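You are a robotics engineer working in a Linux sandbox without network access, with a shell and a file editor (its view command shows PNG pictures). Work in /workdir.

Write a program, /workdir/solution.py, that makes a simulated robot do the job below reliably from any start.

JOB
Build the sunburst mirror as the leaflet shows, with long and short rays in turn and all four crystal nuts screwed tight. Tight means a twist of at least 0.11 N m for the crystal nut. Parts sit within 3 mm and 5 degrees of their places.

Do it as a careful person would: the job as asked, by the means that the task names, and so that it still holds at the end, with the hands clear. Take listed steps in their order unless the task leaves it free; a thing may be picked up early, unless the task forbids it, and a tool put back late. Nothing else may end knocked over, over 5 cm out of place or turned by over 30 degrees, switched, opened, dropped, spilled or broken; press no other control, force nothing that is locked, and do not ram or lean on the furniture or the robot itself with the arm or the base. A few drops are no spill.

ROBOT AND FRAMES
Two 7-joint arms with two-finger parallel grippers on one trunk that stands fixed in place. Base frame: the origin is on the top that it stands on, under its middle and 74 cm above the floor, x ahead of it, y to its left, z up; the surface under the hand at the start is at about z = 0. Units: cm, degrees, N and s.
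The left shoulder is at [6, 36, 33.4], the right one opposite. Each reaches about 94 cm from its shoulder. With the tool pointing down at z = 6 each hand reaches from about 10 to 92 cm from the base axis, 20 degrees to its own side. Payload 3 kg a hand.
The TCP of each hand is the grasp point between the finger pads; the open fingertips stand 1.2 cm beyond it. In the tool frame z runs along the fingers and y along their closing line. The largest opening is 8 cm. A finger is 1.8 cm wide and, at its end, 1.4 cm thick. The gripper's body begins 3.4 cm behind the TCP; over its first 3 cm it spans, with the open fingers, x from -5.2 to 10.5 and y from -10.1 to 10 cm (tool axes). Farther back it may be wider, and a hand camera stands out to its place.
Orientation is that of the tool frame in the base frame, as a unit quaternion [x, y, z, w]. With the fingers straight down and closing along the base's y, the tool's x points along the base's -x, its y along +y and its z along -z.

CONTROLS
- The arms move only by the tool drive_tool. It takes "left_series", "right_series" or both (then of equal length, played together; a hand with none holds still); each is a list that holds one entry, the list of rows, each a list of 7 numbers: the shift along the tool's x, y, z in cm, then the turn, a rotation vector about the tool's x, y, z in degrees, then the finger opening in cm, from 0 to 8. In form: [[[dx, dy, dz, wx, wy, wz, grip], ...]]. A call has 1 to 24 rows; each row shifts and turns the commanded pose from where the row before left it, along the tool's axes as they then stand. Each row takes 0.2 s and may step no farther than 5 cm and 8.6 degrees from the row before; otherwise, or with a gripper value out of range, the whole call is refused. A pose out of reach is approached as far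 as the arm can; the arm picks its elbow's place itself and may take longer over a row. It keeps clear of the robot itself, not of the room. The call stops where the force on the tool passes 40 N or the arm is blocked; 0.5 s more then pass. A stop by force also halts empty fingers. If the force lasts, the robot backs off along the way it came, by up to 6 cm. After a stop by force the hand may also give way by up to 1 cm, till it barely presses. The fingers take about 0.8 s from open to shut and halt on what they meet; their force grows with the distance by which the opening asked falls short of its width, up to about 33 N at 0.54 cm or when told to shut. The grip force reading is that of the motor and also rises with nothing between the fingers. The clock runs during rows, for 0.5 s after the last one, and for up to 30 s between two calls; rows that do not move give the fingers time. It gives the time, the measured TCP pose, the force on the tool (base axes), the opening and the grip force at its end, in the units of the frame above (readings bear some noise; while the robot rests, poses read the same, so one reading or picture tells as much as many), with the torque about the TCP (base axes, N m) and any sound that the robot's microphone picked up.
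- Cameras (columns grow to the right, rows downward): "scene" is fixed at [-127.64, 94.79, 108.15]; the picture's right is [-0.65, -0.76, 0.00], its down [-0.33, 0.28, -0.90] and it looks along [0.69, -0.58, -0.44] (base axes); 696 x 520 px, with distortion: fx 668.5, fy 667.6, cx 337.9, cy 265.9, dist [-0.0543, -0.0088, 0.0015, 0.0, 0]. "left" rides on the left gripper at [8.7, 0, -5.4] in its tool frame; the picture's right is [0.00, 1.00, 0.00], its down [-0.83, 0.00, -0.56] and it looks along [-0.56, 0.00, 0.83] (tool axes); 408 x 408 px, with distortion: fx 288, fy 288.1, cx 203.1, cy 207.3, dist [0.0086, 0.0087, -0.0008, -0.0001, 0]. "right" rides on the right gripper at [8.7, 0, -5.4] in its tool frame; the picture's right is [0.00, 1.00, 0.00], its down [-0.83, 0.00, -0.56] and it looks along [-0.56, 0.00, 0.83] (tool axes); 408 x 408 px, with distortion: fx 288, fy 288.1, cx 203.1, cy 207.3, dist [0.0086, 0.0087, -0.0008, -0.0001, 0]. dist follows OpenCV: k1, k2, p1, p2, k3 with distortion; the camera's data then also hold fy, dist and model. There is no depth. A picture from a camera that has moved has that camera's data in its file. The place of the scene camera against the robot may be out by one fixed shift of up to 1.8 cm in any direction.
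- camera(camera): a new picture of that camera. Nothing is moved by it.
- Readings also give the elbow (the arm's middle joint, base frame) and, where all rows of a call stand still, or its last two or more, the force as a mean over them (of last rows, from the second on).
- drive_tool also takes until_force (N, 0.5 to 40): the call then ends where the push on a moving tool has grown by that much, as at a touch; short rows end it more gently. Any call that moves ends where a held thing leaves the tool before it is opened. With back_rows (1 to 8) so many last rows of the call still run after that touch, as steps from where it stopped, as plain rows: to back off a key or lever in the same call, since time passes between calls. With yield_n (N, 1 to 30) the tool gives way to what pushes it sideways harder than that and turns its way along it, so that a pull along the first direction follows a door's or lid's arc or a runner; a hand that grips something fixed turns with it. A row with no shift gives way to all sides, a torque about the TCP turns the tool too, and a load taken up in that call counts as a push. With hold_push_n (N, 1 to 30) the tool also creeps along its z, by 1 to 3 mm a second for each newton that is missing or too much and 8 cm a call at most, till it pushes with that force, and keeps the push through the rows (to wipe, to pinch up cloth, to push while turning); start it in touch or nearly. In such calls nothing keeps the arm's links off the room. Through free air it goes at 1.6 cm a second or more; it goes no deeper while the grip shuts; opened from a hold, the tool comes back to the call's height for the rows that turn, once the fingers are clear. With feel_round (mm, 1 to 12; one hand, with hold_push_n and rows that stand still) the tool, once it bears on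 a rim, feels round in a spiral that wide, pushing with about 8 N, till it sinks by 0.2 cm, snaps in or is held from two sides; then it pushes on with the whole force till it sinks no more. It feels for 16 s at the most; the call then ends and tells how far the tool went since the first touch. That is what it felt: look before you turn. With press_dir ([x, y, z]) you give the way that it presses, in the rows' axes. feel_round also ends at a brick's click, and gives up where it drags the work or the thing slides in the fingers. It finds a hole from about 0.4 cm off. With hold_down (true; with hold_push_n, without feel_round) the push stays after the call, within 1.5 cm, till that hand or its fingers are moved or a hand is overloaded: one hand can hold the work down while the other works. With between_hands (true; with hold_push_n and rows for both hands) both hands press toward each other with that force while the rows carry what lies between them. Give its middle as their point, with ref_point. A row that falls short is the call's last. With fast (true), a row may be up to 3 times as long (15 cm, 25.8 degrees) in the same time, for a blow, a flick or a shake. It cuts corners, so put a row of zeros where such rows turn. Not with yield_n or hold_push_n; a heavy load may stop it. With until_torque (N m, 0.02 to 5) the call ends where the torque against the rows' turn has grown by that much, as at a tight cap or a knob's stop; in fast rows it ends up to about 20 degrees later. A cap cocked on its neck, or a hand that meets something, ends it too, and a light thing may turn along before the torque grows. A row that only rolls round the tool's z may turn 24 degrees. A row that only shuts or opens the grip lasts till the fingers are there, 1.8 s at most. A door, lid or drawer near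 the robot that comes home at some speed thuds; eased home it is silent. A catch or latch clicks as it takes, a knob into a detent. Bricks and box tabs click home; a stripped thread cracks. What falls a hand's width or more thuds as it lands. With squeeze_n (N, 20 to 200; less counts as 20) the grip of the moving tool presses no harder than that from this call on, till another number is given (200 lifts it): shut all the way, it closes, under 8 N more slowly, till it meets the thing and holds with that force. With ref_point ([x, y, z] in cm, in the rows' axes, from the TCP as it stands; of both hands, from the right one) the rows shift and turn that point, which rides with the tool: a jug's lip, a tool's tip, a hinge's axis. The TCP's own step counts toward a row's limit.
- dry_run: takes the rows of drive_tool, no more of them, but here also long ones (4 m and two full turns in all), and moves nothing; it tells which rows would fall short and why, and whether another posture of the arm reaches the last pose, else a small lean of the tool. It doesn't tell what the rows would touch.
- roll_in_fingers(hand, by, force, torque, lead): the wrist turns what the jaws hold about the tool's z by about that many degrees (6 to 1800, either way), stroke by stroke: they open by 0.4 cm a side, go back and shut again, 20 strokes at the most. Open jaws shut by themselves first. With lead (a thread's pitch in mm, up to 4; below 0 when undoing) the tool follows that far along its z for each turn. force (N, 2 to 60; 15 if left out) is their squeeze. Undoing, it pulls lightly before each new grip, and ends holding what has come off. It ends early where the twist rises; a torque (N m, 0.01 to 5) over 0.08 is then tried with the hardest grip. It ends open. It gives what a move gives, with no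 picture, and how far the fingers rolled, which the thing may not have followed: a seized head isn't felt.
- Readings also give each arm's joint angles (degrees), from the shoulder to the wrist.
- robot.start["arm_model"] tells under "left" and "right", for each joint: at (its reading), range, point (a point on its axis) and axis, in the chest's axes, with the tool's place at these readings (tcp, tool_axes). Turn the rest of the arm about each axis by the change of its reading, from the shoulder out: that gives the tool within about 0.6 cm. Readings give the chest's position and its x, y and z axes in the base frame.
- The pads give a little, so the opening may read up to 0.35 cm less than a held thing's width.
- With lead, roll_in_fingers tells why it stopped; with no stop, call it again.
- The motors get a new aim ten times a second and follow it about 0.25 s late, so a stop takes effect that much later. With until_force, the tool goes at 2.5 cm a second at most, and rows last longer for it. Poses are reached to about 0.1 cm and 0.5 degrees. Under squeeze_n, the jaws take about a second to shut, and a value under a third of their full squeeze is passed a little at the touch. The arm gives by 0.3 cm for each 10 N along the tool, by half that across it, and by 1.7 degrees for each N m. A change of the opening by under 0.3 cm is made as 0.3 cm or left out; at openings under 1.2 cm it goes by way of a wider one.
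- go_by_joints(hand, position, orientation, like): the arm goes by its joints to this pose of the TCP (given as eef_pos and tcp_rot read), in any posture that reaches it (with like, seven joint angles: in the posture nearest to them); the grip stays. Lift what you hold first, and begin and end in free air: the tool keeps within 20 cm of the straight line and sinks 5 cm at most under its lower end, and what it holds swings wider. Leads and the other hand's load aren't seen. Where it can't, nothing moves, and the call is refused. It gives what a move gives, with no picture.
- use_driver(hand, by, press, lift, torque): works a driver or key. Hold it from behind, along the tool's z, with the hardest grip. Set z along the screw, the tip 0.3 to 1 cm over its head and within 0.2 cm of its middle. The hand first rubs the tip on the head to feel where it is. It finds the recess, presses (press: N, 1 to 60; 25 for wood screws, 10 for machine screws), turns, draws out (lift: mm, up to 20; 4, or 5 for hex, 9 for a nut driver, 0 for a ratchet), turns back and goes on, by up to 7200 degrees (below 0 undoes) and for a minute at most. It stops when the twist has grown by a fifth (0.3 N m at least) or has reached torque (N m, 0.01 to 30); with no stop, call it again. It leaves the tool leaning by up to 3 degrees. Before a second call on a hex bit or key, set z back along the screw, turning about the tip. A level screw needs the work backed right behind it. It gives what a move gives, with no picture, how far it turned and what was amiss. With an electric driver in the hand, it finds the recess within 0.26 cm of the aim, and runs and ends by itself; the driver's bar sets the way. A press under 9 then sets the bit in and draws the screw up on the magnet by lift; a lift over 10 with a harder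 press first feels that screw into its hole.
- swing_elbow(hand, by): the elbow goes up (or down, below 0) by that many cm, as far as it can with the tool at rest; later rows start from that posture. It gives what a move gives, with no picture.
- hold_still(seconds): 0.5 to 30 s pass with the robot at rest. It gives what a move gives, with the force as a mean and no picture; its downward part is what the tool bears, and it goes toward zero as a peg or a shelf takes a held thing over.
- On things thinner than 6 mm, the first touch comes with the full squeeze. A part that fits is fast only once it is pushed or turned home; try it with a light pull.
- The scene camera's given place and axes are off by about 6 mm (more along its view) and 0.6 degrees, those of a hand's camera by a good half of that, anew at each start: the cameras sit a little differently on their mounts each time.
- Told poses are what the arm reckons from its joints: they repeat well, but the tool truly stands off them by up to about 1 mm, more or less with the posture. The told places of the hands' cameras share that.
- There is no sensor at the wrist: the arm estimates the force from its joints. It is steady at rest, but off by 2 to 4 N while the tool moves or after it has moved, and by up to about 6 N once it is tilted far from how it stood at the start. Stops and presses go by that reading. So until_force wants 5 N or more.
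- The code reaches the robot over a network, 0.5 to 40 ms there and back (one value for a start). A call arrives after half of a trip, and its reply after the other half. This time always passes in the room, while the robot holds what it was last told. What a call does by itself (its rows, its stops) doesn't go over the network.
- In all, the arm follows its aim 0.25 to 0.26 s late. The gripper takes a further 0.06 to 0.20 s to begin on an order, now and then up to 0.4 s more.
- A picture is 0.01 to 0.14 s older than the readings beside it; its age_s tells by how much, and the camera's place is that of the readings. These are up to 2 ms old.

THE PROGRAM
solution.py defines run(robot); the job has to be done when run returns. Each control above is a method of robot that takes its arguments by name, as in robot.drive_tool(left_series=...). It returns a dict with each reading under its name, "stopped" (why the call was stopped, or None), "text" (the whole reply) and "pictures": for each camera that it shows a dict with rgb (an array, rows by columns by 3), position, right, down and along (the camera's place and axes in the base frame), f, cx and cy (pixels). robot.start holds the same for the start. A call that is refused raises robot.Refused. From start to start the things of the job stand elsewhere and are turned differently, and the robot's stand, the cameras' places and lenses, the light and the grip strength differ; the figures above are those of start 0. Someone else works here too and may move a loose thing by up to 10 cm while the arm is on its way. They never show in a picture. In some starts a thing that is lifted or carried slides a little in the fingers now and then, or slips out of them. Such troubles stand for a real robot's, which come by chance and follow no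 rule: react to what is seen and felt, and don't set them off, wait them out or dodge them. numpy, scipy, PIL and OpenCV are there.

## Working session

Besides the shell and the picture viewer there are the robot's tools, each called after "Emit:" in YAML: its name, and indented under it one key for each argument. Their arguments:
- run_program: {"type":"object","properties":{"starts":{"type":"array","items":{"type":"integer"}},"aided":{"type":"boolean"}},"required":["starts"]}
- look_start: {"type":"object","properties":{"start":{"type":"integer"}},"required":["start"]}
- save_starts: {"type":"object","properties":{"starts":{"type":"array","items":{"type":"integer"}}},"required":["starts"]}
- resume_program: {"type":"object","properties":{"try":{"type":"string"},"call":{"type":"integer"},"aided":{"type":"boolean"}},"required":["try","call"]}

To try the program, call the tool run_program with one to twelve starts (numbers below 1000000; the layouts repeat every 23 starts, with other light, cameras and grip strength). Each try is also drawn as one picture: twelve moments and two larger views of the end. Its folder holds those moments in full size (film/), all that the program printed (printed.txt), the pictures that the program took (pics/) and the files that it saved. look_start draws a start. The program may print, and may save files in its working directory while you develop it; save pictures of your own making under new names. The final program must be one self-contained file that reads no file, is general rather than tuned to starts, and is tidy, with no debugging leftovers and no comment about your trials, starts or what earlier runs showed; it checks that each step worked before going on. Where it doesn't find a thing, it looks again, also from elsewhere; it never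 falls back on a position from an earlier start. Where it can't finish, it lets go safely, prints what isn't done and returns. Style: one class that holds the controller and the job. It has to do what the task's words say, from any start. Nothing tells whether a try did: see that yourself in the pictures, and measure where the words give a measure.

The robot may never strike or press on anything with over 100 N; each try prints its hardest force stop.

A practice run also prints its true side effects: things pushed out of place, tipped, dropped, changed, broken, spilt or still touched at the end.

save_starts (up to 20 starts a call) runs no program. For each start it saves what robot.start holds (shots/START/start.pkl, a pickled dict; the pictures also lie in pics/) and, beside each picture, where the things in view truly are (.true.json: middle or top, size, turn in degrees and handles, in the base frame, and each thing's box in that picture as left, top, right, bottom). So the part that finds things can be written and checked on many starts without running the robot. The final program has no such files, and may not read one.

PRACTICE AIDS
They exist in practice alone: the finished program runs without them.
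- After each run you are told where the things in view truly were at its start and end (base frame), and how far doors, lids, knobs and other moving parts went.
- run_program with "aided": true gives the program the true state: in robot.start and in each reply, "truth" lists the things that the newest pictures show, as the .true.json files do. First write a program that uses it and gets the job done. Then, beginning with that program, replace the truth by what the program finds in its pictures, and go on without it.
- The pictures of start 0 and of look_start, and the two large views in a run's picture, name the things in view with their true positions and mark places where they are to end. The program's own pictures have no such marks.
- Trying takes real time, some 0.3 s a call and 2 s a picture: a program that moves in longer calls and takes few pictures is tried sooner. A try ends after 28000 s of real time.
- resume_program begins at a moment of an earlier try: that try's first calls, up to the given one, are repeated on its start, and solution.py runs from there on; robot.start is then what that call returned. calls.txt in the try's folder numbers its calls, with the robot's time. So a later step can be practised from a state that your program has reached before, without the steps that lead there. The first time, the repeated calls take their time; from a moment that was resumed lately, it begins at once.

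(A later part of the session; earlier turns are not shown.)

```bash
cd /workdir && ls && wc -l src/*.py && cat dev/wrap.py && for s in 101 104 107 110 113; do echo == $s; tail -n 25 runs/021_start$s/dev.log | cut -c1-200; done
```

```text
L.sh
build.py
dev
ed.py
ev.py
lay.py
lg.sh
mont.py
nuts.py
pics
runs
shots
sinks.py
solution.py
src
start0
v
    94 src/a_geometry.py
   160 src/b_kit.py
   482 src/c_vision.py
   106 src/d_map.py
   116 src/e_arm.py
  1064 src/f_job.py
  2022 total


# ================= development wrapper =================
import pickle, time, traceback, os
np.set_printoptions(precision=2, suppress=True, linewidth=200)
LOG = open('dev.log', 'w'); VIEWS = []; JOB = [None]; DEPTH = [0]
def say(*a):
    j = JOB[0]
    print('%6.1f' % j.reading['time'], '  ' * DEPTH[0] + ' '.join(str(x) for x in a), file=LOG, flush=True)
def P(T): return '(%.2f,%.2f,%.2f y%.1f t%.1f)' % (*T[:3, 3], yaw_of(T), tilt_of(T))
def S(x):
    if isinstance(x, np.ndarray) and x.shape == (4, 4): return P(x)
    if isinstance(x, SimpleNamespace): return '%s%s' % (x.kind, P(x.pose)) if hasattr(x, 'kind') else 'v%s' % getattr(x, 'number', '?')
    if isinstance(x, np.ndarray) and x.size > 20: return 'arr'
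    if isinstance(x, (list, tuple)): return '[' + ' '.join(map(S, x[:8])) + ']'
    return str(x)
def trace(name):
    f = getattr(SunburstBuilder, name)
    def g(self, *a, **k):
        say(name, *map(S, a)); DEPTH[0] += 1; t = time.process_time()
        try: r = f(self, *a, **k)
        finally: DEPTH[0] -= 1
        t = time.process_time() - t
        if r is not None and r is not True or t > 9: say('<' + name, S(r), 'cpu%.0f' % t)
        return r
    setattr(SunburstBuilder, name, g)
for n in TRACED:
    if hasattr(SunburstBuilder, n): trace(n)
_call = SunburstBuilder.call
def call(self, control, **k):
    _call(self, control, **k); r = self.reading; s = self.side; JOB[0].calls += 1
    note = r['stopped'] or ''
    if control not in ('drive_tool', 'go_by_joints', 'hold_still', 'swing_elbow') or 'out of reach' in r['text'] or k.get('feel_round'):
        note += ' | ' + ' '.join(l for l in r['text'].split('\n') if not l.startswith(('left_', 'right_', 'chest', 'head', 'time', 'right joints', 'left joints')))
    say('.%d %s' % (JOB[0].calls, control[:5]), len(k[s + '_series'][0]) if control == 'drive_tool' else '', P(self.hand), 'w%.2f' % self.width, 'F', r[s + '_force'], 'T', r[s + '_wrist_torque'][2], 'q', np.round(r[s + '_joint angles']).astype(int)[[1, 2, 3, 6]], note)
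SunburstBuilder.call = call
_look = SunburstBuilder.look
def look(self):
    v = _look(self); v.number = len(VIEWS); JOB[0].calls += 1
    VIEWS.append(dict(pic=PIC[0]['pictures'][self.side], hand=v.hand, opening=v.opening, mount=self.mount, tone=self.tone, fits=[], truth=PIC[0].get('truth'), time=self.reading['time'],
                      held=self.held and SimpleNamespace(**vars(self.held)), disc=self.disc and self.disc.pose, fitted=[SimpleNamespace(**vars(p)) for p in self.fitted], loose=[SimpleNamespace(**vars(p)) for p in self.loose]))
    say('look v%d' % v.number, )
    return v
SunburstBuilder.look = look
_fit = fit_edges
def fit_edges(views, kind, start, *a, **k):
    f = _fit(views, kind, start, *a, **k); who = sys._getframe(1).f_code.co_name
    if who not in ('fit_rough', 'calibrate') or sys._getframe(2).f_code.co_name in ('<genexpr>', 'calibrate_close') and (who == 'calibrate' or a[0][5] == 8):
        say('fit', kind, 'q%.2f n%d' % (f.quality, f.count), 'd', offset(start, f.pose), P(f.pose), '' if f.mount is None else offset(np.eye(4), f.mount))
        for v in views: VIEWS[v.number]['fits'].append((kind, f.pose, f.quality, who))
    return f
import sys
PIC = [None]
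def checkpoint(job, name):
    state = {k: v for k, v in vars(job).items() if k not in ('robot', 'reading')}
    pickle.dump(state, open('state_%s_%d.pkl' % (name, job.calls), 'wb')); say('CHECKPOINT', name, job.calls)
def run(robot):
    class Proxy:
        def __getattr__(s, n): return getattr(robot, n)
        def camera(s, **k): PIC[0] = robot.camera(**k); return PIC[0]
    job = SunburstBuilder.__new__(SunburstBuilder)
    if RESUME:
        vars(job).update(pickle.loads(RESUME)); job.robot = Proxy(); job.reading = robot.start
    else:
        job.__init__(Proxy()); job.calls = 0
    JOB[0] = job
    try: main(job)
    except Exception:
        say(traceback.format_exc()); print(traceback.format_exc().strip().split('\n')[-1][:120])
    finally:
        print('t', job.reading['time'], 'fitted', len(job.fitted), 'cpu %.0f' % time.process_time())
        pickle.dump(VIEWS, open('views.pkl', 'wb'))
        if job.ground is not None: checkpoint(job, 'end')
== 101
    ~~~~~~~~~~~~~~~^^
  File "solution.py", line 1812, in place_disc
    self.slide_disc()
    ~~~~~~~~~~~~~~~^^
  File "solution.py", line 2048, in g
    try: r = f(self, *a, **k)
             ~^^^^^^^^^^^^^^^
  File "solution.py", line 1782, in slide_disc
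    raise RuntimeError("the disc can't be slid to where there is room")
RuntimeError: the disc can't be slid to where there is room

During handling of the above exception, another exception occurred:

Traceback (most recent call last):
  File "solution.py", line 2094, in run
    try: main(job)
         ~~~~^^^^^
  File "solution.py", line 2139, in main
    if j.ground is not None: checkpoint(j,'last')
                             ~~~~~~~~~~^^^^^^^^^^
  File "solution.py", line 2083, in checkpoint
    pickle.dump(state, open('state_%s_%d.pkl' % (name, job.calls), 'wb')); say('CHECKPOINT', name, job.calls)
    ~~~~~~~~~~~^^^^^^^^^^^^^^^^^^^^^^^^^^^^^^^^^^^^^^^^^^^^^^^^^^^^^^^^^^
AttributeError: Can't get local object 'setup.<locals>.<lambda>'

== 104
 729.0       .444 drive 5 (39.79,-32.42,1.55 y56.3 t0.1) w1.29 F [-1.0, -0.2, 5.3] T -0.29 q [ 20   5 159 -12] 
 730.5       .445 drive 2 (39.78,-32.40,1.54 y56.3 t0.1) w2.42 F [-0.8, 0.6, 0.9] T -0.3 q [ 20   5 159 -12] 
 731.8       .446 drive 4 (39.85,-32.51,6.37 y56.3 t0.1) w2.42 F [-1.2, 1.7, 0.5] T -0.05 q [  8  31 165 -32] 
 731.8 Traceback (most recent call last):
  File "solution.py", line 2137, in main
    try: j.build()
         ~~~~~~~^^
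  File "solution.py", line 2000, in build
    raise RuntimeError(f"a {kind} would not go in")
RuntimeError: a long ray would not go in

During handling of the above exception, another exception occurred:

Traceback (most recent call last):
  File "solution.py", line 2094, in run
    try: main(job)
         ~~~~^^^^^
  File "solution.py", line 2139, in main
    if j.ground is not None: checkpoint(j,'last')
                             ~~~~~~~~~~^^^^^^^^^^
  File "solution.py", line 2083, in checkpoint
    pickle.dump(state, open('state_%s_%d.pkl' % (name, job.calls), 'wb')); say('CHECKPOINT', name, job.calls)
    ~~~~~~~~~~~^^^^^^^^^^^^^^^^^^^^^^^^^^^^^^^^^^^^^^^^^^^^^^^^^^^^^^^^^^
AttributeError: Can't get local object 'setup.<locals>.<lambda>'

== 107
             ~^^^^^^^^^^^^^^^
  File "solution.py", line 1983, in add
    if self.pick(min(parts, key=self.effort)):
       ~~~~~~~~~^^^^^^^^^^^^^^^^^^^^^^^^^^^^^
  File "solution.py", line 2048, in g
    try: r = f(self, *a, **k)
             ~^^^^^^^^^^^^^^^
  File "solution.py", line 1517, in pick
    raise RuntimeError(f"a {part.kind} lies where it can't be reached")
RuntimeError: a long ray lies where it can't be reached

During handling of the above exception, another exception occurred:

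Traceback (most recent call last):
  File "solution.py", line 2094, in run
    try: main(job)
         ~~~~^^^^^
  File "solution.py", line 2139, in main
    if j.ground is not None: checkpoint(j,'last')
                             ~~~~~~~~~~^^^^^^^^^^
  File "solution.py", line 2083, in checkpoint
    pickle.dump(state, open('state_%s_%d.pkl' % (name, job.calls), 'wb')); say('CHECKPOINT', name, job.calls)
    ~~~~~~~~~~~^^^^^^^^^^^^^^^^^^^^^^^^^^^^^^^^^^^^^^^^^^^^^^^^^^^^^^^^^^
AttributeError: Can't get local object 'setup.<locals>.<lambda>'

== 110
             ~^^^^^^^^^^^^^^^
  File "solution.py", line 1983, in add
    if self.pick(min(parts, key=self.effort)):
       ~~~~~~~~~^^^^^^^^^^^^^^^^^^^^^^^^^^^^^
  File "solution.py", line 2048, in g
    try: r = f(self, *a, **k)
             ~^^^^^^^^^^^^^^^
  File "solution.py", line 1517, in pick
    raise RuntimeError(f"a {part.kind} lies where it can't be reached")
RuntimeError: a lying nut lies where it can't be reached

During handling of the above exception, another exception occurred:

Traceback (most recent call last):
  File "solution.py", line 2094, in run
    try: main(job)
         ~~~~^^^^^
  File "solution.py", line 2139, in main
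    if j.ground is not None: checkpoint(j,'last')
                             ~~~~~~~~~~^^^^^^^^^^
  File "solution.py", line 2083, in checkpoint
    pickle.dump(state, open('state_%s_%d.pkl' % (name, job.calls), 'wb')); say('CHECKPOINT', name, job.calls)
    ~~~~~~~~~~~^^^^^^^^^^^^^^^^^^^^^^^^^^^^^^^^^^^^^^^^^^^^^^^^^^^^^^^^^^
AttributeError: Can't get local object 'setup.<locals>.<lambda>'

== 113
    ~~~~~~~~~~~~~~~^^
  File "solution.py", line 1806, in place_disc
    self.spot = self.choose_spot(room)
                ~~~~~~~~~~~~~~~~^^^^^^
  File "solution.py", line 2048, in g
    try: r = f(self, *a, **k)
             ~^^^^^^^^^^^^^^^
  File "solution.py", line 1758, in choose_spot
    raise RuntimeError("there is no room to build the mirror")
RuntimeError: there is no room to build the mirror

During handling of the above exception, another exception occurred:

Traceback (most recent call last):
  File "solution.py", line 2094, in run
    try: main(job)
         ~~~~^^^^^
  File "solution.py", line 2139, in main
    if j.ground is not None: checkpoint(j,'last')
                             ~~~~~~~~~~^^^^^^^^^^
  File "solution.py", line 2083, in checkpoint
    pickle.dump(state, open('state_%s_%d.pkl' % (name, job.calls), 'wb')); say('CHECKPOINT', name, job.calls)
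    ~~~~~~~~~~~^^^^^^^^^^^^^^^^^^^^^^^^^^^^^^^^^^^^^^^^^^^^^^^^^^^^^^^^^^
AttributeError: Can't get local object 'setup.<locals>.<lambda>'
```

```bash
cd /workdir && cat src/a_geometry.py src/d_map.py src/e_arm.py
```

```text
"""Build the sunburst mirror with one arm and its hand camera.

The arm nearest to the backing disc does the work. It calibrates its camera on
the disc, surveys the table, slides the disc to a spot where the whole sunburst
is within reach, and then follows the leaflet: long rays, short rays, mirror,
bezel, nuts. Every part is looked at before it is taken, in the hand, and after
it has been put in.

Lengths are in cm and angles in degrees. Poses are 4 x 4 matrices. The "hand
frame" has its origin at the TCP, z up the fingers, y along their closing line
and x pointing away from the camera.
"""
import itertools
from types import SimpleNamespace

import cv2
import numpy as np
from scipy import ndimage
from scipy.spatial import KDTree
from scipy.spatial.transform import Rotation

# ------------------------------------------------------------------ geometry

HAND_TO_TOOL = np.diag([-1.0, 1.0, -1.0, 1.0])


def pose(x=0.0, y=0.0, z=0.0, yaw=0.0, pitch=0.0, roll=0.0):
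    matrix = np.eye(4)
    matrix[:3, :3] = Rotation.from_euler("ZYX", [yaw, pitch, roll], degrees=True).as_matrix()
    matrix[:3, 3] = x, y, z
    return matrix


def nudge(step):
    """Pose from a shift and a rotation vector."""
    matrix = np.eye(4)
    matrix[:3, :3] = cv2.Rodrigues(np.radians(np.asarray(step[3:6], float)))[0]
    matrix[:3, 3] = step[:3]
    return matrix


def offset(start, end):
    """Shift and rotation vector that lead from one pose to another, in the first one's axes."""
    matrix = np.linalg.solve(start, end)
    return np.r_[matrix[:3, 3], Rotation.from_matrix(matrix[:3, :3]).as_rotvec(degrees=True)]


def raised(matrix, height):
    return pose(z=height) @ matrix


def levelled(matrix, z=0.0):
    return pose(*matrix[:2, 3], z, yaw_of(matrix))


def carry(matrix, points):
    return np.asarray(points) @ matrix[:3, :3].T + matrix[:3, 3]


def yaw_of(matrix):
    return np.degrees(np.arctan2(matrix[1, 0], matrix[0, 0]))


def tilt_of(matrix):
    return np.degrees(np.arccos(np.clip(matrix[2, 2], -1, 1)))


def distance(one, other):
    """Horizontal distance between two poses."""
    return np.linalg.norm(one[:2, 3] - other[:2, 3])


def is_near(one, other, length, angle):
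    step = offset(one, other)
    return np.linalg.norm(step[:3]) <= length and np.linalg.norm(step[3:]) <= angle


def wrap(angle, period=360.0):
    return (angle + period / 2) % period - period / 2


def ring(radius, z, count=24, x=0.0, y=0.0, phase=0.0):
    angles = np.radians(phase + np.arange(count) * 360 / count)
    return np.stack([x + radius * np.cos(angles), y + radius * np.sin(angles), np.full(count, z)], 1)


def box(xs, ys, zs):
    return np.array(list(itertools.product(xs, ys, zs)), float)


def prism(profile, count=24, x=0.0, y=0.0, phase=0.0):
    """Corners of a turned body, given as (radius, z) pairs."""
    return np.vstack([ring(radius, z, count, x, y, phase) for radius, z in profile])


# ---------------------------------------------------------------- the height map

CELL, TALL = 0.25, 99.0
MAP_CORNER, MAP_SHAPE = np.array([-25.0, -130.0]), (460, 1040)


def map_points(z=0.0):
    rows, columns = np.indices(MAP_SHAPE)
    return np.stack([MAP_CORNER[0] + rows * CELL, MAP_CORNER[1] + columns * CELL, np.full(MAP_SHAPE, z)], -1)


def map_cells(points):
    cells = np.clip(np.round((np.asarray(points)[..., :2] - MAP_CORNER) / CELL), 0, np.array(MAP_SHAPE) - 1)
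    return cells[..., 0].astype(int), cells[..., 1].astype(int)


def carve_heights(views, parts):
    """Upper bounds on the height of everything but the parts: space is free where the table shows through it.

    Glare hides the colours, so it passes for the table only far from anything unknown.
    """
    masks = []
    for view in views:
        known = covered(view, placed_solids(parts), 6)
        unknown = cv2.medianBlur(np.uint8((view.maps["filled"] > 0.5) & view.clear & ~known), 5)
        glare = (view.image.min(2) > 235) & (cv2.distanceTransform(1 - unknown, cv2.DIST_L2, 5) < 45)
        free = cv2.medianBlur(np.uint8(((view.maps["table"] > 0.3) & ~glare | known) & view.clear), 5)
        _, labels, stats, _ = cv2.connectedComponentsWithStats(free)
        masks.append((free > 0) & (stats[labels, cv2.CC_STAT_AREA] > 2500))
    heights = np.full(MAP_SHAPE, TALL)
    for z in (0, 1, 2, 3, 4, 5, 6, 8, 10, 12, 14, 17, 20):
        unproven = heights == TALL
        points = map_points(z)[unproven]
        free = np.any([sample(mask, project(view, points)) > 0.9 for view, mask in zip(views, masks)], 0)
        heights[unproven] = np.where(free, z, TALL)
    heights = cv2.morphologyEx(heights, cv2.MORPH_OPEN, np.ones((3, 3), np.uint8))
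    for leaflet in find_leaflets(heights):
        heights = lean_leaflet(heights, leaflet)
    return heights


def with_robot(heights, bases):
    """Draw in the robot's mast, which looks like the table, and the bases of its arms."""
    x, y, _ = map_points().transpose(2, 0, 1)
    for base in bases:
        away = np.hypot(x - base[0, 3], y - base[1, 3])
        heights = np.where((away < 11) & (x > base[0, 3] - 2), np.minimum(heights, 2), heights)
        heights[away < 8.25] = 14
        heights[away < 6] = TALL
    heights[np.hypot(np.maximum(x, 0), y) < 5.5] = 10
    heights[np.hypot(np.maximum(x + 2, 0), y) < 3] = TALL
    return heights


def find_leaflets(heights):
    """Poses of the middles of the leaflets' feet: straight edges of their width with bare table before them."""
    taken, half = np.float32(heights > 0), LEAFLET_WIDTH / 2
    span = np.linspace(1 - half, half - 1, 21)
    behind, before = box((0.8, 2.0, 5.0), span, [0]), box((-0.8, -1.6), span, [0])
    beside = box((1.0, 2.0), (-half - 0.8, half + 0.8), [0])
    border = map_points()[cv2.morphologyEx(taken, cv2.MORPH_GRADIENT, np.ones((2, 2))) > 0]
    border = border[(border[:, 0] > 30) & (border[:, 0] < 65)]
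    candidates = []
    for yaw in range(-30, 31, 2):
        inside, ahead, aside = (taken[map_cells(border[:, None] + carry(pose(yaw=yaw), points))].mean(1)
                                for points in (behind, before, beside))
        score = inside - ahead - 0.05 * aside
        candidates += [(score[index], yaw, border[index]) for index in np.flatnonzero(score > 0.88)]
    leaflets = []
    for _, yaw, middle in sorted(candidates, key=lambda candidate: -candidate[0]):
        foot = pose(*middle, yaw)
        if all(distance(foot, other) > half for other in leaflets):
            edge = carry(np.linalg.inv(foot), border)
            edge = edge[(abs(edge[:, 0]) < 1.2) & (abs(edge[:, 1]) < half - 3)]
            slope, depth = np.polyfit(edge[:, 1], edge[:, 0], 1)
            leaflets.append(foot @ pose(x=depth - CELL / 2, yaw=-np.degrees(slope)))
    return leaflets


def lean_leaflet(heights, leaflet):
    """A leaflet leans back, which leaves room above its foot that no view from the front can prove."""
    depth, side, _ = carry(np.linalg.inv(leaflet), map_points()).transpose(2, 0, 1)
    sheet = (depth > -1) & (depth < 22) & (abs(side) < LEAFLET_WIDTH / 2 + 2) & (heights > 0)
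    return np.where(sheet, np.clip(depth * LEAFLET_SLOPE + 0.8, 0, LEAFLET_TOP), heights)


def with_parts(heights, parts):
    heights = heights.copy()
    for corners in placed_solids(parts):
        rows, columns = map_cells(corners)
        window = heights[rows.min():rows.max() + 1, columns.min():columns.max() + 1]
        mask = cv2.fillConvexPoly(np.zeros(window.shape, np.uint8), cv2.convexHull(
            np.int32(np.stack([columns - columns.min(), rows - rows.min()], 1))), 1) > 0
        window[mask] = np.maximum(window[mask], corners[:, 2].max())
    return heights


def grown(heights, margin):
    return cv2.dilate(heights, disk(margin / CELL))


def room_around(taken):
    """For each cell of the map, the distance to the nearest one that is taken."""
    return cv2.distanceTransform(np.uint8(~taken), cv2.DIST_L2, 5) * CELL


# ------------------------------------------------------------------- the arm

WRIST_STRETCH = 17.0    # how much farther than its last joint the hand turns when the elbow helps
WRIST = prism(((9, 17), (9, 28)), 12)


def arm_model(start, side):
    model, chest = start["arm_model"][side], pose(*start["chest position"])
    chest[:3, :3] = np.array(start["chest axes"]).T
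    axes = np.array(model["axis"]) @ chest[:3, :3].T
    axes /= np.linalg.norm(axes, axis=1, keepdims=True)
    tool = pose(*model["tcp"])
    tool[:3, :3] = np.array(model["tool_axes"]).T
    points = carry(chest, model["point"])
    return SimpleNamespace(at=np.array(model["at"]), limits=np.array(model["range"]), points=points, axes=axes,
                           hand=chest @ tool @ HAND_TO_TOOL, base=pose(*points[0, :2]), sense=np.sign(axes[0, 2]))


def forward(arm, joints):
    """The hand's pose and the joints' points and axes."""
    turn, shift, points, axes = np.eye(3), np.zeros(3), [], []
    for point, axis, angle in zip(arm.points, arm.axes, np.radians(joints - arm.at)):
        points.append(turn @ point + shift)
        axes.append(turn @ axis)
        turn = turn @ cv2.Rodrigues(axis * angle)[0]
        shift = points[-1] - turn @ point
    hand = np.eye(4)
    hand[:3, :3], hand[:3, 3] = turn @ arm.hand[:3, :3], turn @ arm.hand[:3, 3] + shift
    return hand, np.array(points), np.array(axes)


def polar(arm, hand):
    """A hand's pose as (radius, bearing, z, yaw against the bearing, pitch, roll) about the arm's base."""
    x, y, z = hand[:3, 3] - arm.base[:3, 3]
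    yaw, pitch, roll = Rotation.from_matrix(hand[:3, :3]).as_euler("ZYX", degrees=True)
    bearing, middle = np.degrees(np.arctan2(y, x)), -arm.sense * arm.limits[6].mean()
    return np.array([np.hypot(x, y), bearing, z, middle + wrap(yaw - bearing - middle), pitch, roll])


def from_polar(arm, radius, bearing, z, yaw=0.0, pitch=0.0, roll=0.0):
    return arm.base @ pose(yaw=bearing) @ pose(radius, 0, z, yaw, pitch, roll)


def solve_joints(arm, hand):
    """Joint angles with the elbow upright that bring the hand to a pose, or None."""
    radius, bearing, _, yaw, _, _ = polar(arm, hand)
    joints = np.array([arm.sense * bearing, radius - 20, 0, np.clip(200 - 1.5 * radius, 60, 165), 0, 35,
                       -arm.sense * yaw])
    for _ in range(25):
        reached, points, axes = forward(arm, joints)
        miss = np.r_[hand[:3, 3] - reached[:3, 3], 20 * cv2.Rodrigues(hand[:3, :3] @ reached[:3, :3].T)[0][:, 0]]
        if np.linalg.norm(miss) < 0.02:
            slack = np.array([-3, -3, 0, -4, -3, -3, WRIST_STRETCH + 1])
            return joints if (abs(joints - arm.limits.mean(1)) <= np.ptp(arm.limits, axis=1) / 2 + slack).all() else None
        slopes = np.vstack([np.cross(axes, reached[:3, 3] - points).T, 20 * axes.T]) * [1, 1, 0, 1, 1, 1, 1]
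        step = np.degrees(slopes.T @ np.linalg.solve(slopes @ slopes.T + 0.5 * np.eye(6), miss))
        joints = joints + step * min(1, 25 / abs(step).max())
    return None


def hand_points(opening):
    """Points on the outside of the hand."""
    fingers = box((-0.9, 0, 0.9), opening / 2 + np.array([0, 0.7, 1.4]), [-1.2])
    shanks = box((-1.0, 1.0), [opening / 2 + 2.6], [2.5])
    return np.vstack([fingers, fingers * [1, -1, 1], shanks, shanks * [1, -1, 1],
                      box((-3.0, 0, 3.0), np.linspace(-10, 10, 11), (3.5, 9.5)),
                      box((-10.5, -8.5, -6.5), (-2.2, 0, 2.2), (3.5, 8.5)), box([5.2], (-2.2, 0, 2.2), (3.9, 8.5)),
                      ring(5.5, 13, 8)])


def wrist_points(arm, hand):
    """Points in space around the wrist, which stands off from the hand toward the arm's base."""
    outward = (hand[:3, 3] - arm.base[:3, 3]) * [1, 1, 0]
    return carry(hand, WRIST) - 3 * outward / np.linalg.norm(outward)


def underside(kind):
    """Points on the bottom of a part."""
    if kind in GEM_AT:
        return box(np.linspace(RAY_START, GEM_AT[kind] + 0.8, 12), (-0.7, 0.7), [0])
    radius = max(abs(corners[:, 0]).max() for corners in solids(kind))
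    return np.vstack([ring(radius, 0, 8 + 4 * round(radius)), ring(radius / 2, 0, 12)])


def footprint(part):
    return carry(part.pose, underside(part.kind))


def runs_into(points, part, margin):
    """Whether some of the points come within a margin of a part that lies on the table."""
    low = points[points[:, 2] < max(corners[:, 2].max() for corners in solids(part.kind)) + 0.3]
    return len(low) > 0 and KDTree(footprint(part)[:, :2]).query(low[:, :2])[0].min() < margin


def straight(start, end, step=1.0):
    """Poses along a straight move, without its start."""
    change = offset(start, end)
    count = int(max(np.linalg.norm(change[:3]) / step, np.linalg.norm(change[3:]) / (4 * step))) + 1
    return [start @ nudge(change * (index + 1) / count) for index in range(count)]


def through(*stops, step=1.0):
    """Poses along straight moves through stops, without the first."""
    return [place for start, end in zip(stops, stops[1:]) for place in straight(start, end, step)]


def swing(arm, stops):
    """Poses along a move round the arm's base through polar stops, without its start."""
    path = []
    for start, end in zip(stops, stops[1:]):
        size = abs(end - start) * [1, max(start[0], end[0]) / 57, 1, 0.3, 0.3, 0.3]
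        if size.max() > 1e-6:
            path += [from_polar(arm, *stop) for stop in np.linspace(start, end, int(np.linalg.norm(size)) + 2)[1:]]
    return path
```

```bash
cd /workdir && sed -n 1,400p src/f_job.py
```

```text
# ------------------------------------------------------------------- the job

APPROACH_OPENING = {"long ray": 2.4, "short ray": 2.4, "mirror": 1.4, "bezel": 1.5, "nut": 3.4, "lying nut": 3.2,
                    "disc": 2.0}
HELD_WIDTH = {"long ray": 1.3, "short ray": 1.3, "mirror": 0.35, "bezel": 0.4, "nut": 2.05, "lying nut": 2.05}
SEAT_SLACK = {"long ray": 0.35, "short ray": 0.35, "mirror": 0.35, "bezel": 0.3, "nut": 0.09}
SURVEY = [(36, bearing, 31, 27) for bearing in (-80, -48, -16, 16, 48, 78)] + [
    (52, bearing, 34, 15) for bearing in (70, 42, 14, -14, -42, -68)]
WORK_ROOM, WORK_RADIUS = 18.5, (41.5, 58.0)
HOVER, CARRY = 6.0, 1.0
NO_GRASP = 300.0    # the cost of a part that can't be gripped
HUB_CLEARANCE = pose(x=0.12)    # a ray passes the hub's edge this far out
RAY_GRIP = 3.05    # how far from its hole a ray is held
RIGHTING = 50, -28    # the hand's lean as it takes a lying nut, and as it stands it up
NUT_GRIP = 2.9    # height of the TCP above a nut's foot
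LOOSE_TURNS = 5    # these leave a nut just above the bezel, which one tight nut alone would tip up
TWIST = 0.16    # N m; the nuts count as tight from 0.11


def grasps(kind):
    """Ways to hold a part, as (cost, the hand's pose in the part's frame)."""
    leans = [(pitch, 0) for pitch in (0, 12, 22, 32, -12)]
    if kind in GEM_AT:
        spots = [(0, pose(RAY_GRIP, 0, 1.5)), (50, pose(1.5, 0, 1.5)), (60, pose(0, 0, 1.5))]
        leans += [(pitch, roll) for pitch in (0, 12, 22, 32) for roll in (-7, 7, -13, 13)]
    elif kind == "nut":
        spots = [(0, pose(z=NUT_GRIP, yaw=22.5 + angle)) for angle in range(0, 360, 45)]
        leans += [(-21, 0), (-28, 0), (42, 0)]
    elif kind == "lying nut":
        spots = [(20, pose(z=1.4))]
        leans += [(RIGHTING[0], 0)]
    else:
        radius, z, angles = {"mirror": ((RIM_INNER + RIM_OUTER) / 2, 1.85, range(0, 360, 30)),
                             "bezel": ((WALL_INNER + WALL_OUTER) / 2, 2.0, np.add(STUD_ANGLES, 45))}[kind]
        spots = [(0, pose(yaw=angle) @ pose(radius, 0, z, side)) for angle in angles for side in (90, -90)]
    options = []
    for (cost, spot), (pitch, roll) in itertools.product(spots, leans):
        lean = pose(pitch=pitch, roll=roll)
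        sag = -1.2 - carry(lean, hand_points(APPROACH_OPENING[kind])[:18])[:, 2].min()
        options.append((0 if pitch == RIGHTING[0] else cost + abs(pitch) + 2.5 * abs(roll), raised(spot, sag) @ lean))
    return options


def holds_well(part):
    """Whether a part sits in the hand so that it can be put in."""
    hand = np.linalg.inv(part.grip)
    return (not part.stray and tilt_of(hand) < (4 if part.kind == "nut" else 15)
            and (part.kind not in GEM_AT or hand[0, 3] > RAY_GRIP - 0.7))


def hugging(start, path, heights, points):
    """A path on which points of the hand keep close to the table, and rise only where there is something to clear."""
    swept = np.array([carry(place, points) for place in path])
    levels = np.array([place[2, 3] for place in path])
    needs = levels + (np.maximum(heights[map_cells(swept)] + 0.5, CARRY) - swept[..., 2]).max(1)
    needs[[0, -1]] = np.maximum(needs, levels)[[0, -1]]
    apart = abs(np.subtract.outer(range(len(path)), range(len(path))))
    low = [raised(place, lift) for place, lift in zip(path, (needs - 0.5 * (apart - 3).clip(0)).max(1) - levels)]
    return straight(start, low[0]) + low[1:] + straight(low[-1], path[-1])


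def seats(kind):
    """Where parts of a kind belong, as poses in the disc's frame."""
    if kind in GEM_AT:
        first = 0 if kind == "long ray" else 30
        return [pose(yaw=angle) @ pose(PIN_CIRCLE, 0, PLATE_TOP) for angle in range(first, 360, 60)]
    if kind == "mirror":
        return [pose(z=HUB_TOP, yaw=angle) for angle in range(0, 360, 15)]
    if kind == "bezel":
        return [pose(z=HUB_TOP + FLANGE_TOP, yaw=angle) for angle in range(0, 360, 90)]
    return [raised(stud_at(angle), HUB_TOP + FLANGE_TOP + BEZEL_FLOOR) for angle in STUD_ANGLES]


class SunburstBuilder:
    """Drives the robot through the job and keeps track of where the parts are."""

    def __init__(self, robot):
        self.robot = robot
        self.reading = robot.start
        self.arms = {side: arm_model(robot.start, side) for side in ("left", "right")}
        self.side = "right"         # the working arm
        self.opening = 8.0          # what its fingers were last told
        self.mount = np.eye(4)      # its camera's true pose against the told one
        self.tone = None            # the table's colour in that camera
        self.ground = None          # heights of all that is no part of the kit
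        self.disc = None
        self.spot = None            # where the disc is to stand for the work
        self.loose = []             # parts on the table
        self.fitted = []            # parts on the disc; .seat is their pose in its frame
        self.held = None            # the part in the hand; .grip is its pose in the hand's frame
        self.missed = []            # poses that the arm set out for in vain
        self.mirages = []           # finds that did not stand a closer look

    # -------------------------------------------------------------- moving

    @property
    def arm(self):
        return self.arms[self.side]

    @property
    def hand(self):
        tool = pose(*self.reading[self.side + "_eef_pos"])
        tool[:3, :3] = Rotation.from_quat(self.reading[self.side + "_tcp_rot"]).as_matrix()
        return tool @ HAND_TO_TOOL

    @property
    def joints(self):
        return self.reading[self.side + "_joint angles"]

    @property
    def width(self):
        return self.reading[self.side + "_width"]

    @property
    def slipped(self):
        """Whether the fingers have closed on the place of the part that they held."""
        return self.held is not None and self.width < 0.4 * self.held.width

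    def call(self, control, **arguments):
        self.reading = getattr(self.robot, control)(**arguments)

    def drive(self, path, stride=4.5, rests=1, **options):
        """Run along a path of close poses. False if the move was stopped or fell far short."""
        stops = [self.hand]
        for behind, place, ahead in zip(stops + path, path, path[1:] + [None]):
            if (ahead is None or not is_near(stops[-1], ahead, stride, 8.4)
                    or np.linalg.norm((behind - 2 * place + ahead)[:3, 3]) > 0.8):
                stops.append(place)
        stops += stops[-1:] * rests
        for first in range(0, len(stops) - 1, 24):
            self.call("drive_tool", **self.series(stops[first:first + 25]), **options)
            if self.reading["stopped"] or self.slipped or not is_near(self.hand, stops[first:first + 25][-1], 2.5, 8):
                return False
        return True

    def series(self, stops):
        """The rows that lead the working hand from pose to pose, as an argument of the controls."""
        tools = [place @ HAND_TO_TOOL for place in stops]
        return {self.side + "_series": [[[*map(float, offset(*step)), self.opening] for step in zip(tools, tools[1:])]]}

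    def move(self, goal, stride=4.5, **options):
        return self.drive(straight(self.hand, goal, min(1.0, stride / 2)), stride, **options)

    def lower(self, goal, stride=0.4):
        """Move gently to a pose. False if something was touched on the way."""
        return self.move(goal, stride, until_force=7.0)

    def set_fingers(self, opening):
        self.opening = float(opening)
        self.drive([self.hand])

    def jump(self, goal):
        """Go by the joints to a pose well above the table, with the elbow upright. False if the robot refuses."""
        joints = solve_joints(self.arm, goal)
        try:
            self.call("go_by_joints", hand=self.side, position=goal[:3, 3].tolist(),
                      orientation=Rotation.from_matrix((goal @ HAND_TO_TOOL)[:3, :3]).as_quat().tolist(),
                      **({} if joints is None else {"like": joints.tolist()}))
        except self.robot.Refused:
            return False
        return True

    def assembly(self):
        for part in self.fitted:
            part.pose = self.disc.pose @ part.seat
        return [self.disc] + self.fitted

    def obstacles(self, left_out=()):
        parts = without(self.loose + self.assembly(), *left_out)
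        return np.maximum(grown(self.ground, 0.5), grown(with_parts(np.zeros(MAP_SHAPE), parts), 0.25))

    def is_free(self, path, heights, opening, cargo=()):
        """Whether the arm can take all poses of a path without its hand or cargo touching anything."""
        points = np.vstack([hand_points(opening), np.reshape(cargo, (-1, 3))])
        swept = np.array([np.vstack([carry(place, points), wrist_points(self.arm, place)]) for place in path])
        below = heights[map_cells(swept)]
        if ((swept[..., 2] < below + 0.3) & (below > 0)).any() or swept[..., 2].min() < -0.1:
            return False
        return all(solve_joints(self.arm, place) is not None or is_near(place, self.hand, 4, 15)
                   for place in path[::-2] + path[:1])

    def cargo(self):
        """Points under the held part; a stray one may hang lower than is known."""
        return carry(self.held.grip, underside(self.held.kind) - [0, 0, CARRY * self.held.stray]) if self.held else ()

    def reaches(self, path):
        """Whether the robot's own check of its joints and its body lets the arm follow a path."""
        stops = [self.hand] + path[::-(len(path) // 20 + 1)][::-1]
        return "short" not in self.robot.dry_run(**self.series(stops))["text"]

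    def ways(self, goal):
        """Paths to a pose: the lowest and shortest first, then some by way of random stops."""
        start, end = polar(self.arm, self.hand), polar(self.arm, goal)
        wrist = -self.arm.sense * self.joints[6]
        start[3] = wrist + wrap(start[3] - wrist)
        hanging = -(self.cargo() @ self.hand[2, :3]).min() if self.held else 1.8
        bands = [(0, 99), (34, 99), (34, 44)] + [(radius, radius) for radius in (36, 44, 52, 60, 68)]
        for z, (near, far) in itertools.product((0, 4.2, 6.5, 9, 14, 22), bands):
            vias = [np.r_[np.clip(stop[0], near, far), stop[1], max(stop[2], z + hanging), stop[3:]]
                    for stop in (start, end)]
            lifts = [np.r_[stop[:2], via[2:]] for stop, via in zip((start, end), vias)] if z < 9 else vias
            yield swing(self.arm, [start, lifts[0], *vias, lifts[1], end]) or [goal]
        dice = np.random.default_rng(len(self.missed))
        for top in np.linspace(8, 32, 250):
            lifts = [stop + [0, 0, dice.uniform(0, 5), 0, 0, 0] for stop in (start, end)]
            vias = [np.r_[dice.uniform(32, 60), stop[1] + dice.normal(0, 15), hanging + dice.uniform(4.2, top),
                          stop[3] * dice.uniform() + dice.normal(0, 40), stop[4:] * dice.uniform()]
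                    for stop in (start, end)]
            yield swing(self.arm, [start, lifts[0], *vias, lifts[1], end])

    def route(self, goal, *onward):
        """A free way to a pose from which the arm can go on straight to further poses, or None.

        A part is carried close to the table where that can be done.
        """
        heights, cargo, start, low = self.obstacles(), self.cargo(), self.hand, []
        if not self.is_free([goal], heights, self.width, cargo):
            return None
        if self.held:
            points = np.vstack([hand_points(self.width), cargo])
            low = [hugging(start, path, heights, points) for path in itertools.islice(self.ways(goal), 8)]
            low = sorted((path for path in low if max(place[2, 3] for place in path) < 14),
                         key=lambda path: sum(place[2, 3] for place in path))
        free = (path for path in itertools.chain(low, self.ways(goal))
                if self.is_free([place for place in path[2:] if not is_near(levelled(place), levelled(start), 0.05, 0.5)]
                                or [goal], heights, self.width, cargo))
        return next((path for path in itertools.islice(free, 3) if self.reaches(path + through(goal, *onward))), None)

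    def follow(self, path):
        """Drive along a route. If the arm can't get to its end, it backs off."""
        behind, goal = [self.hand] + path, path[-1]
        if self.drive(path, 2.5 if self.held else 4.5) and (is_near(self.hand, goal, 0.4, 2) or self.move(goal)):
            return True
        if not self.slipped:
            self.missed.append(goal)
            reached = np.argmin([np.linalg.norm(offset(self.hand, place) * [3, 3, 3, 1, 1, 1]) for place in behind])
            self.drive(behind[max(0, reached - 8):reached + 1][::-1])
        return False

    def was_missed(self, goal):
        return any(is_near(goal, other, 1, 5) for other in self.missed)

    def approach(self, options, opening=None):
        """Go to the first goal that can be reached, and return its label; None if there is none.

        Each option is a label, a goal in free air and the poses that the hand is to take after it.
        """
        if opening is not None and opening != self.opening:
            self.set_fingers(opening)
        self.right_elbow()
        untried = (option for option in options if not self.was_missed(option[1]))
        for label, *poses in itertools.islice(untried, 10):
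            path = None if self.slipped else self.route(*poses)
            if path is not None and self.follow(path):
                return label
        return None

    def rise(self):
        """Lift the empty hand high above the table and set the elbow upright. False if there is no way."""
        bearing = np.clip(polar(self.arm, self.hand)[1], -70, 70)
        for part, radius in itertools.product((1, 0.5, 0), (45, 38)):
            path = self.route(from_polar(self.arm, radius, bearing * part, 33, 0, 20))
            if path is not None and self.follow(path) and (abs(self.joints[2]) < 45 or self.jump(self.hand)):
                return True
        return False

    def swing_round(self, radius, bearing, *rest):
        """From high above the table, go round the arm's base to a polar pose. False if the robot refuses."""
        start = polar(self.arm, self.hand)[1]
        return all(self.jump(from_polar(self.arm, radius, stop, *rest))
                   for stop in np.linspace(start, bearing, 2 + int(abs(bearing - start) / 90))[1:])

    def right_elbow(self):
        """Undo a sideways swing of the elbow."""
        _, lean, swung, *_ = self.joints
        joints = solve_joints(self.arm, self.hand)
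        if abs(swung) > 75:
            if not self.held:
                self.rise()
        elif abs(swung) > 30 and abs(lean) > 15 and joints is not None and (
                abs(joints[6] - self.arm.limits[6].mean()) < np.ptp(self.arm.limits[6]) / 2 - 5):
            self.call("swing_elbow", hand=self.side, by=30.0)

    # -------------------------------------------------------------- looking

    def look(self):
        view = make_view(self.robot.camera(camera=self.side)["pictures"][self.side], self.hand, self.width)
        set_mount(view, self.mount)
        classify(view, table_tone([view]) if self.tone is None else self.tone)
        return view

    def spot_disc(self, views):
        """The views that show the bare disc whole where it was last seen, each with the disc's pose."""
        fits = [(view, fit_rough(view, "disc", place, height_spread=1.0))
                for view in views for place in find_round(view, "disc")
                if (presence(view, new_part("disc", place)) or 0) > 0.35]
        sightings = [(view, levelled(fit.pose)) for view, fit in fits if fit.quality > 0.65]
        return [(view, place) for view, place in sightings if distance(place, sightings[-1][1]) < 1.5]

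    def choose_arm(self):
        """Find the disc from above. The arm nearest to it works, and the other is parked high up."""
        for self.side in self.arms:
            self.move(raised(self.hand, max(0, 32 - self.hand[2, 3])))
        for self.side in self.arms:
            self.jump(from_polar(self.arm, 34, 0, 45, 0, 25))
        for bearing, self.side in itertools.product((0, 25, 50), ("right", "left")):
            if bearing:
                self.jump(from_polar(self.arm, 34, self.arm.sense * bearing, 45, 0, 25))
            sightings = self.spot_disc([self.look()])
            if bearing:
                self.jump(from_polar(self.arm, 34, 0, 45, 0, 25))
            if sightings:
                worker, self.side = sorted(self.arms, key=lambda side: distance(self.arms[side].base, sightings[0][1]))
                self.jump(from_polar(self.arm, 32, 0, 62, 0, 25))
                self.side = worker
                return
        raise RuntimeError("the backing disc was not found")

    def sweep(self, twist=0.0):
        """Pictures of the whole table from above."""
        views = []
        self.set_fingers(8)
        for radius, bearing, z, pitch in SURVEY:
            if self.swing_round(radius, self.arm.sense * bearing, z, twist * (abs(bearing) < 60), pitch):
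                self.call("hold_still", seconds=0.5)
                views.append(self.look())
        self.swing_round(36, polar(self.arm, self.hand)[1], 31, 0, 27)
        return views

    def survey(self):
        """Find the disc and the loose parts, and map all else."""
        views = self.sweep()
        self.tone = table_tone(views)
        for view in views:
            classify(view, self.tone)
        sightings = self.spot_disc(views)
        if not sightings:
            raise RuntimeError("the backing disc was not found")
        seen_in = [view for view, _ in sightings]
        fit = calibrate(seen_in, sightings[0][1], self.mount)
        self.mount = fit.mount
        for view in views:
            set_mount(view, self.mount)
        self.disc = new_part("disc", orient_bare_disc(seen_in, levelled(fit.pose)))
        self.take_stock(views)
        if not self.all_known():
            views += self.sweep(40)
            self.take_stock(views)
        self.ground = with_robot(carve_heights(views, self.loose + self.assembly()),
                                 [arm.base for arm in self.arms.values()])

    def missing(self, kind):
        return KIT[kind] - sum(part.kind.endswith(kind) for part in self.loose + self.fitted + [self.held] if part)

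    def all_known(self):
        return not any(map(self.missing, KIT))

    def doubt(self, part):
        """Below 0 for a find that can be trusted. Look-alikes lie far from the kit at first, and are mapped later."""
        if self.ground is None:
            foreign = max(0, distance(part.pose, self.disc.pose) - 55) / 60
        else:
            foreign = 0.3 * (self.ground[map_cells(footprint(part).mean(0))] > 0) + 0.2 * self.strikes(part)
        perched = np.linalg.norm((footprint(part) - self.disc.pose[:3, 3])[:, :2], axis=1).min() < PLATE_RADIUS - 0.8
        return foreign + perched + (1.45 if part.kind == "nut" else 1.62) - part.quality - part.score

    def strikes(self, part):
        """How often a part was seen in the same place in vain."""
        return sum(other.kind == part.kind and distance(other.pose, part.pose) < 1.5 for other in self.mirages)

    def take_stock(self, views):
        """Forget the loose parts that pictures show to be gone, and find the ones that are missing."""
        everything = self.loose + self.assembly()
        for part in [part for part in self.loose if not part.stray]:
            scores = [presence(view, part, without(everything, part)) for view in views]
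            if max((score for score in scores if score is not None), default=1) < 0.4:
                self.loose = without(self.loose, part)
        for kind in filter(self.missing, KIT):
            found = sorted(find_parts(views, kind, self.loose + self.assembly()), key=self.doubt)
            for part in [part for part in found if self.doubt(part) < 0][:self.missing(kind)]:
                self.loose.append(part)
                if self.ground is not None:
                    self.ground[(grown(with_parts(np.zeros(MAP_SHAPE), [part]), 2) > 0) & (self.ground < 5)] = 0

    def take_strays(self, views, place):
        """Find missing parts that have fallen over, or onto others, around a spot."""
        for kind in KIT:
            for _ in range(self.missing(kind)):
                points = [point for point in find_landmarks(views, kind, place, self.loose + self.fitted)
                          if not self.ground[map_cells(point)]]
                found = [stray_at(views, kind, point) for point in points[:3 if kind in GEM_AT else 8]]
                for part in found:
                    part.quality -= 0.08 * self.strikes(part)
                self.loose += [part for part in sorted(found, key=lambda part: -part.quality)[:1] if part.quality > 0.6]

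    def look_down_on(self, place, height, turn=0.0):
        """A view of a spot from above, or with a turn from its side, or None if the hand can't get there."""
        radius, bearing = polar(self.arm, place)[:2]
        bearing -= 9 * turn / max(radius, 30)
```

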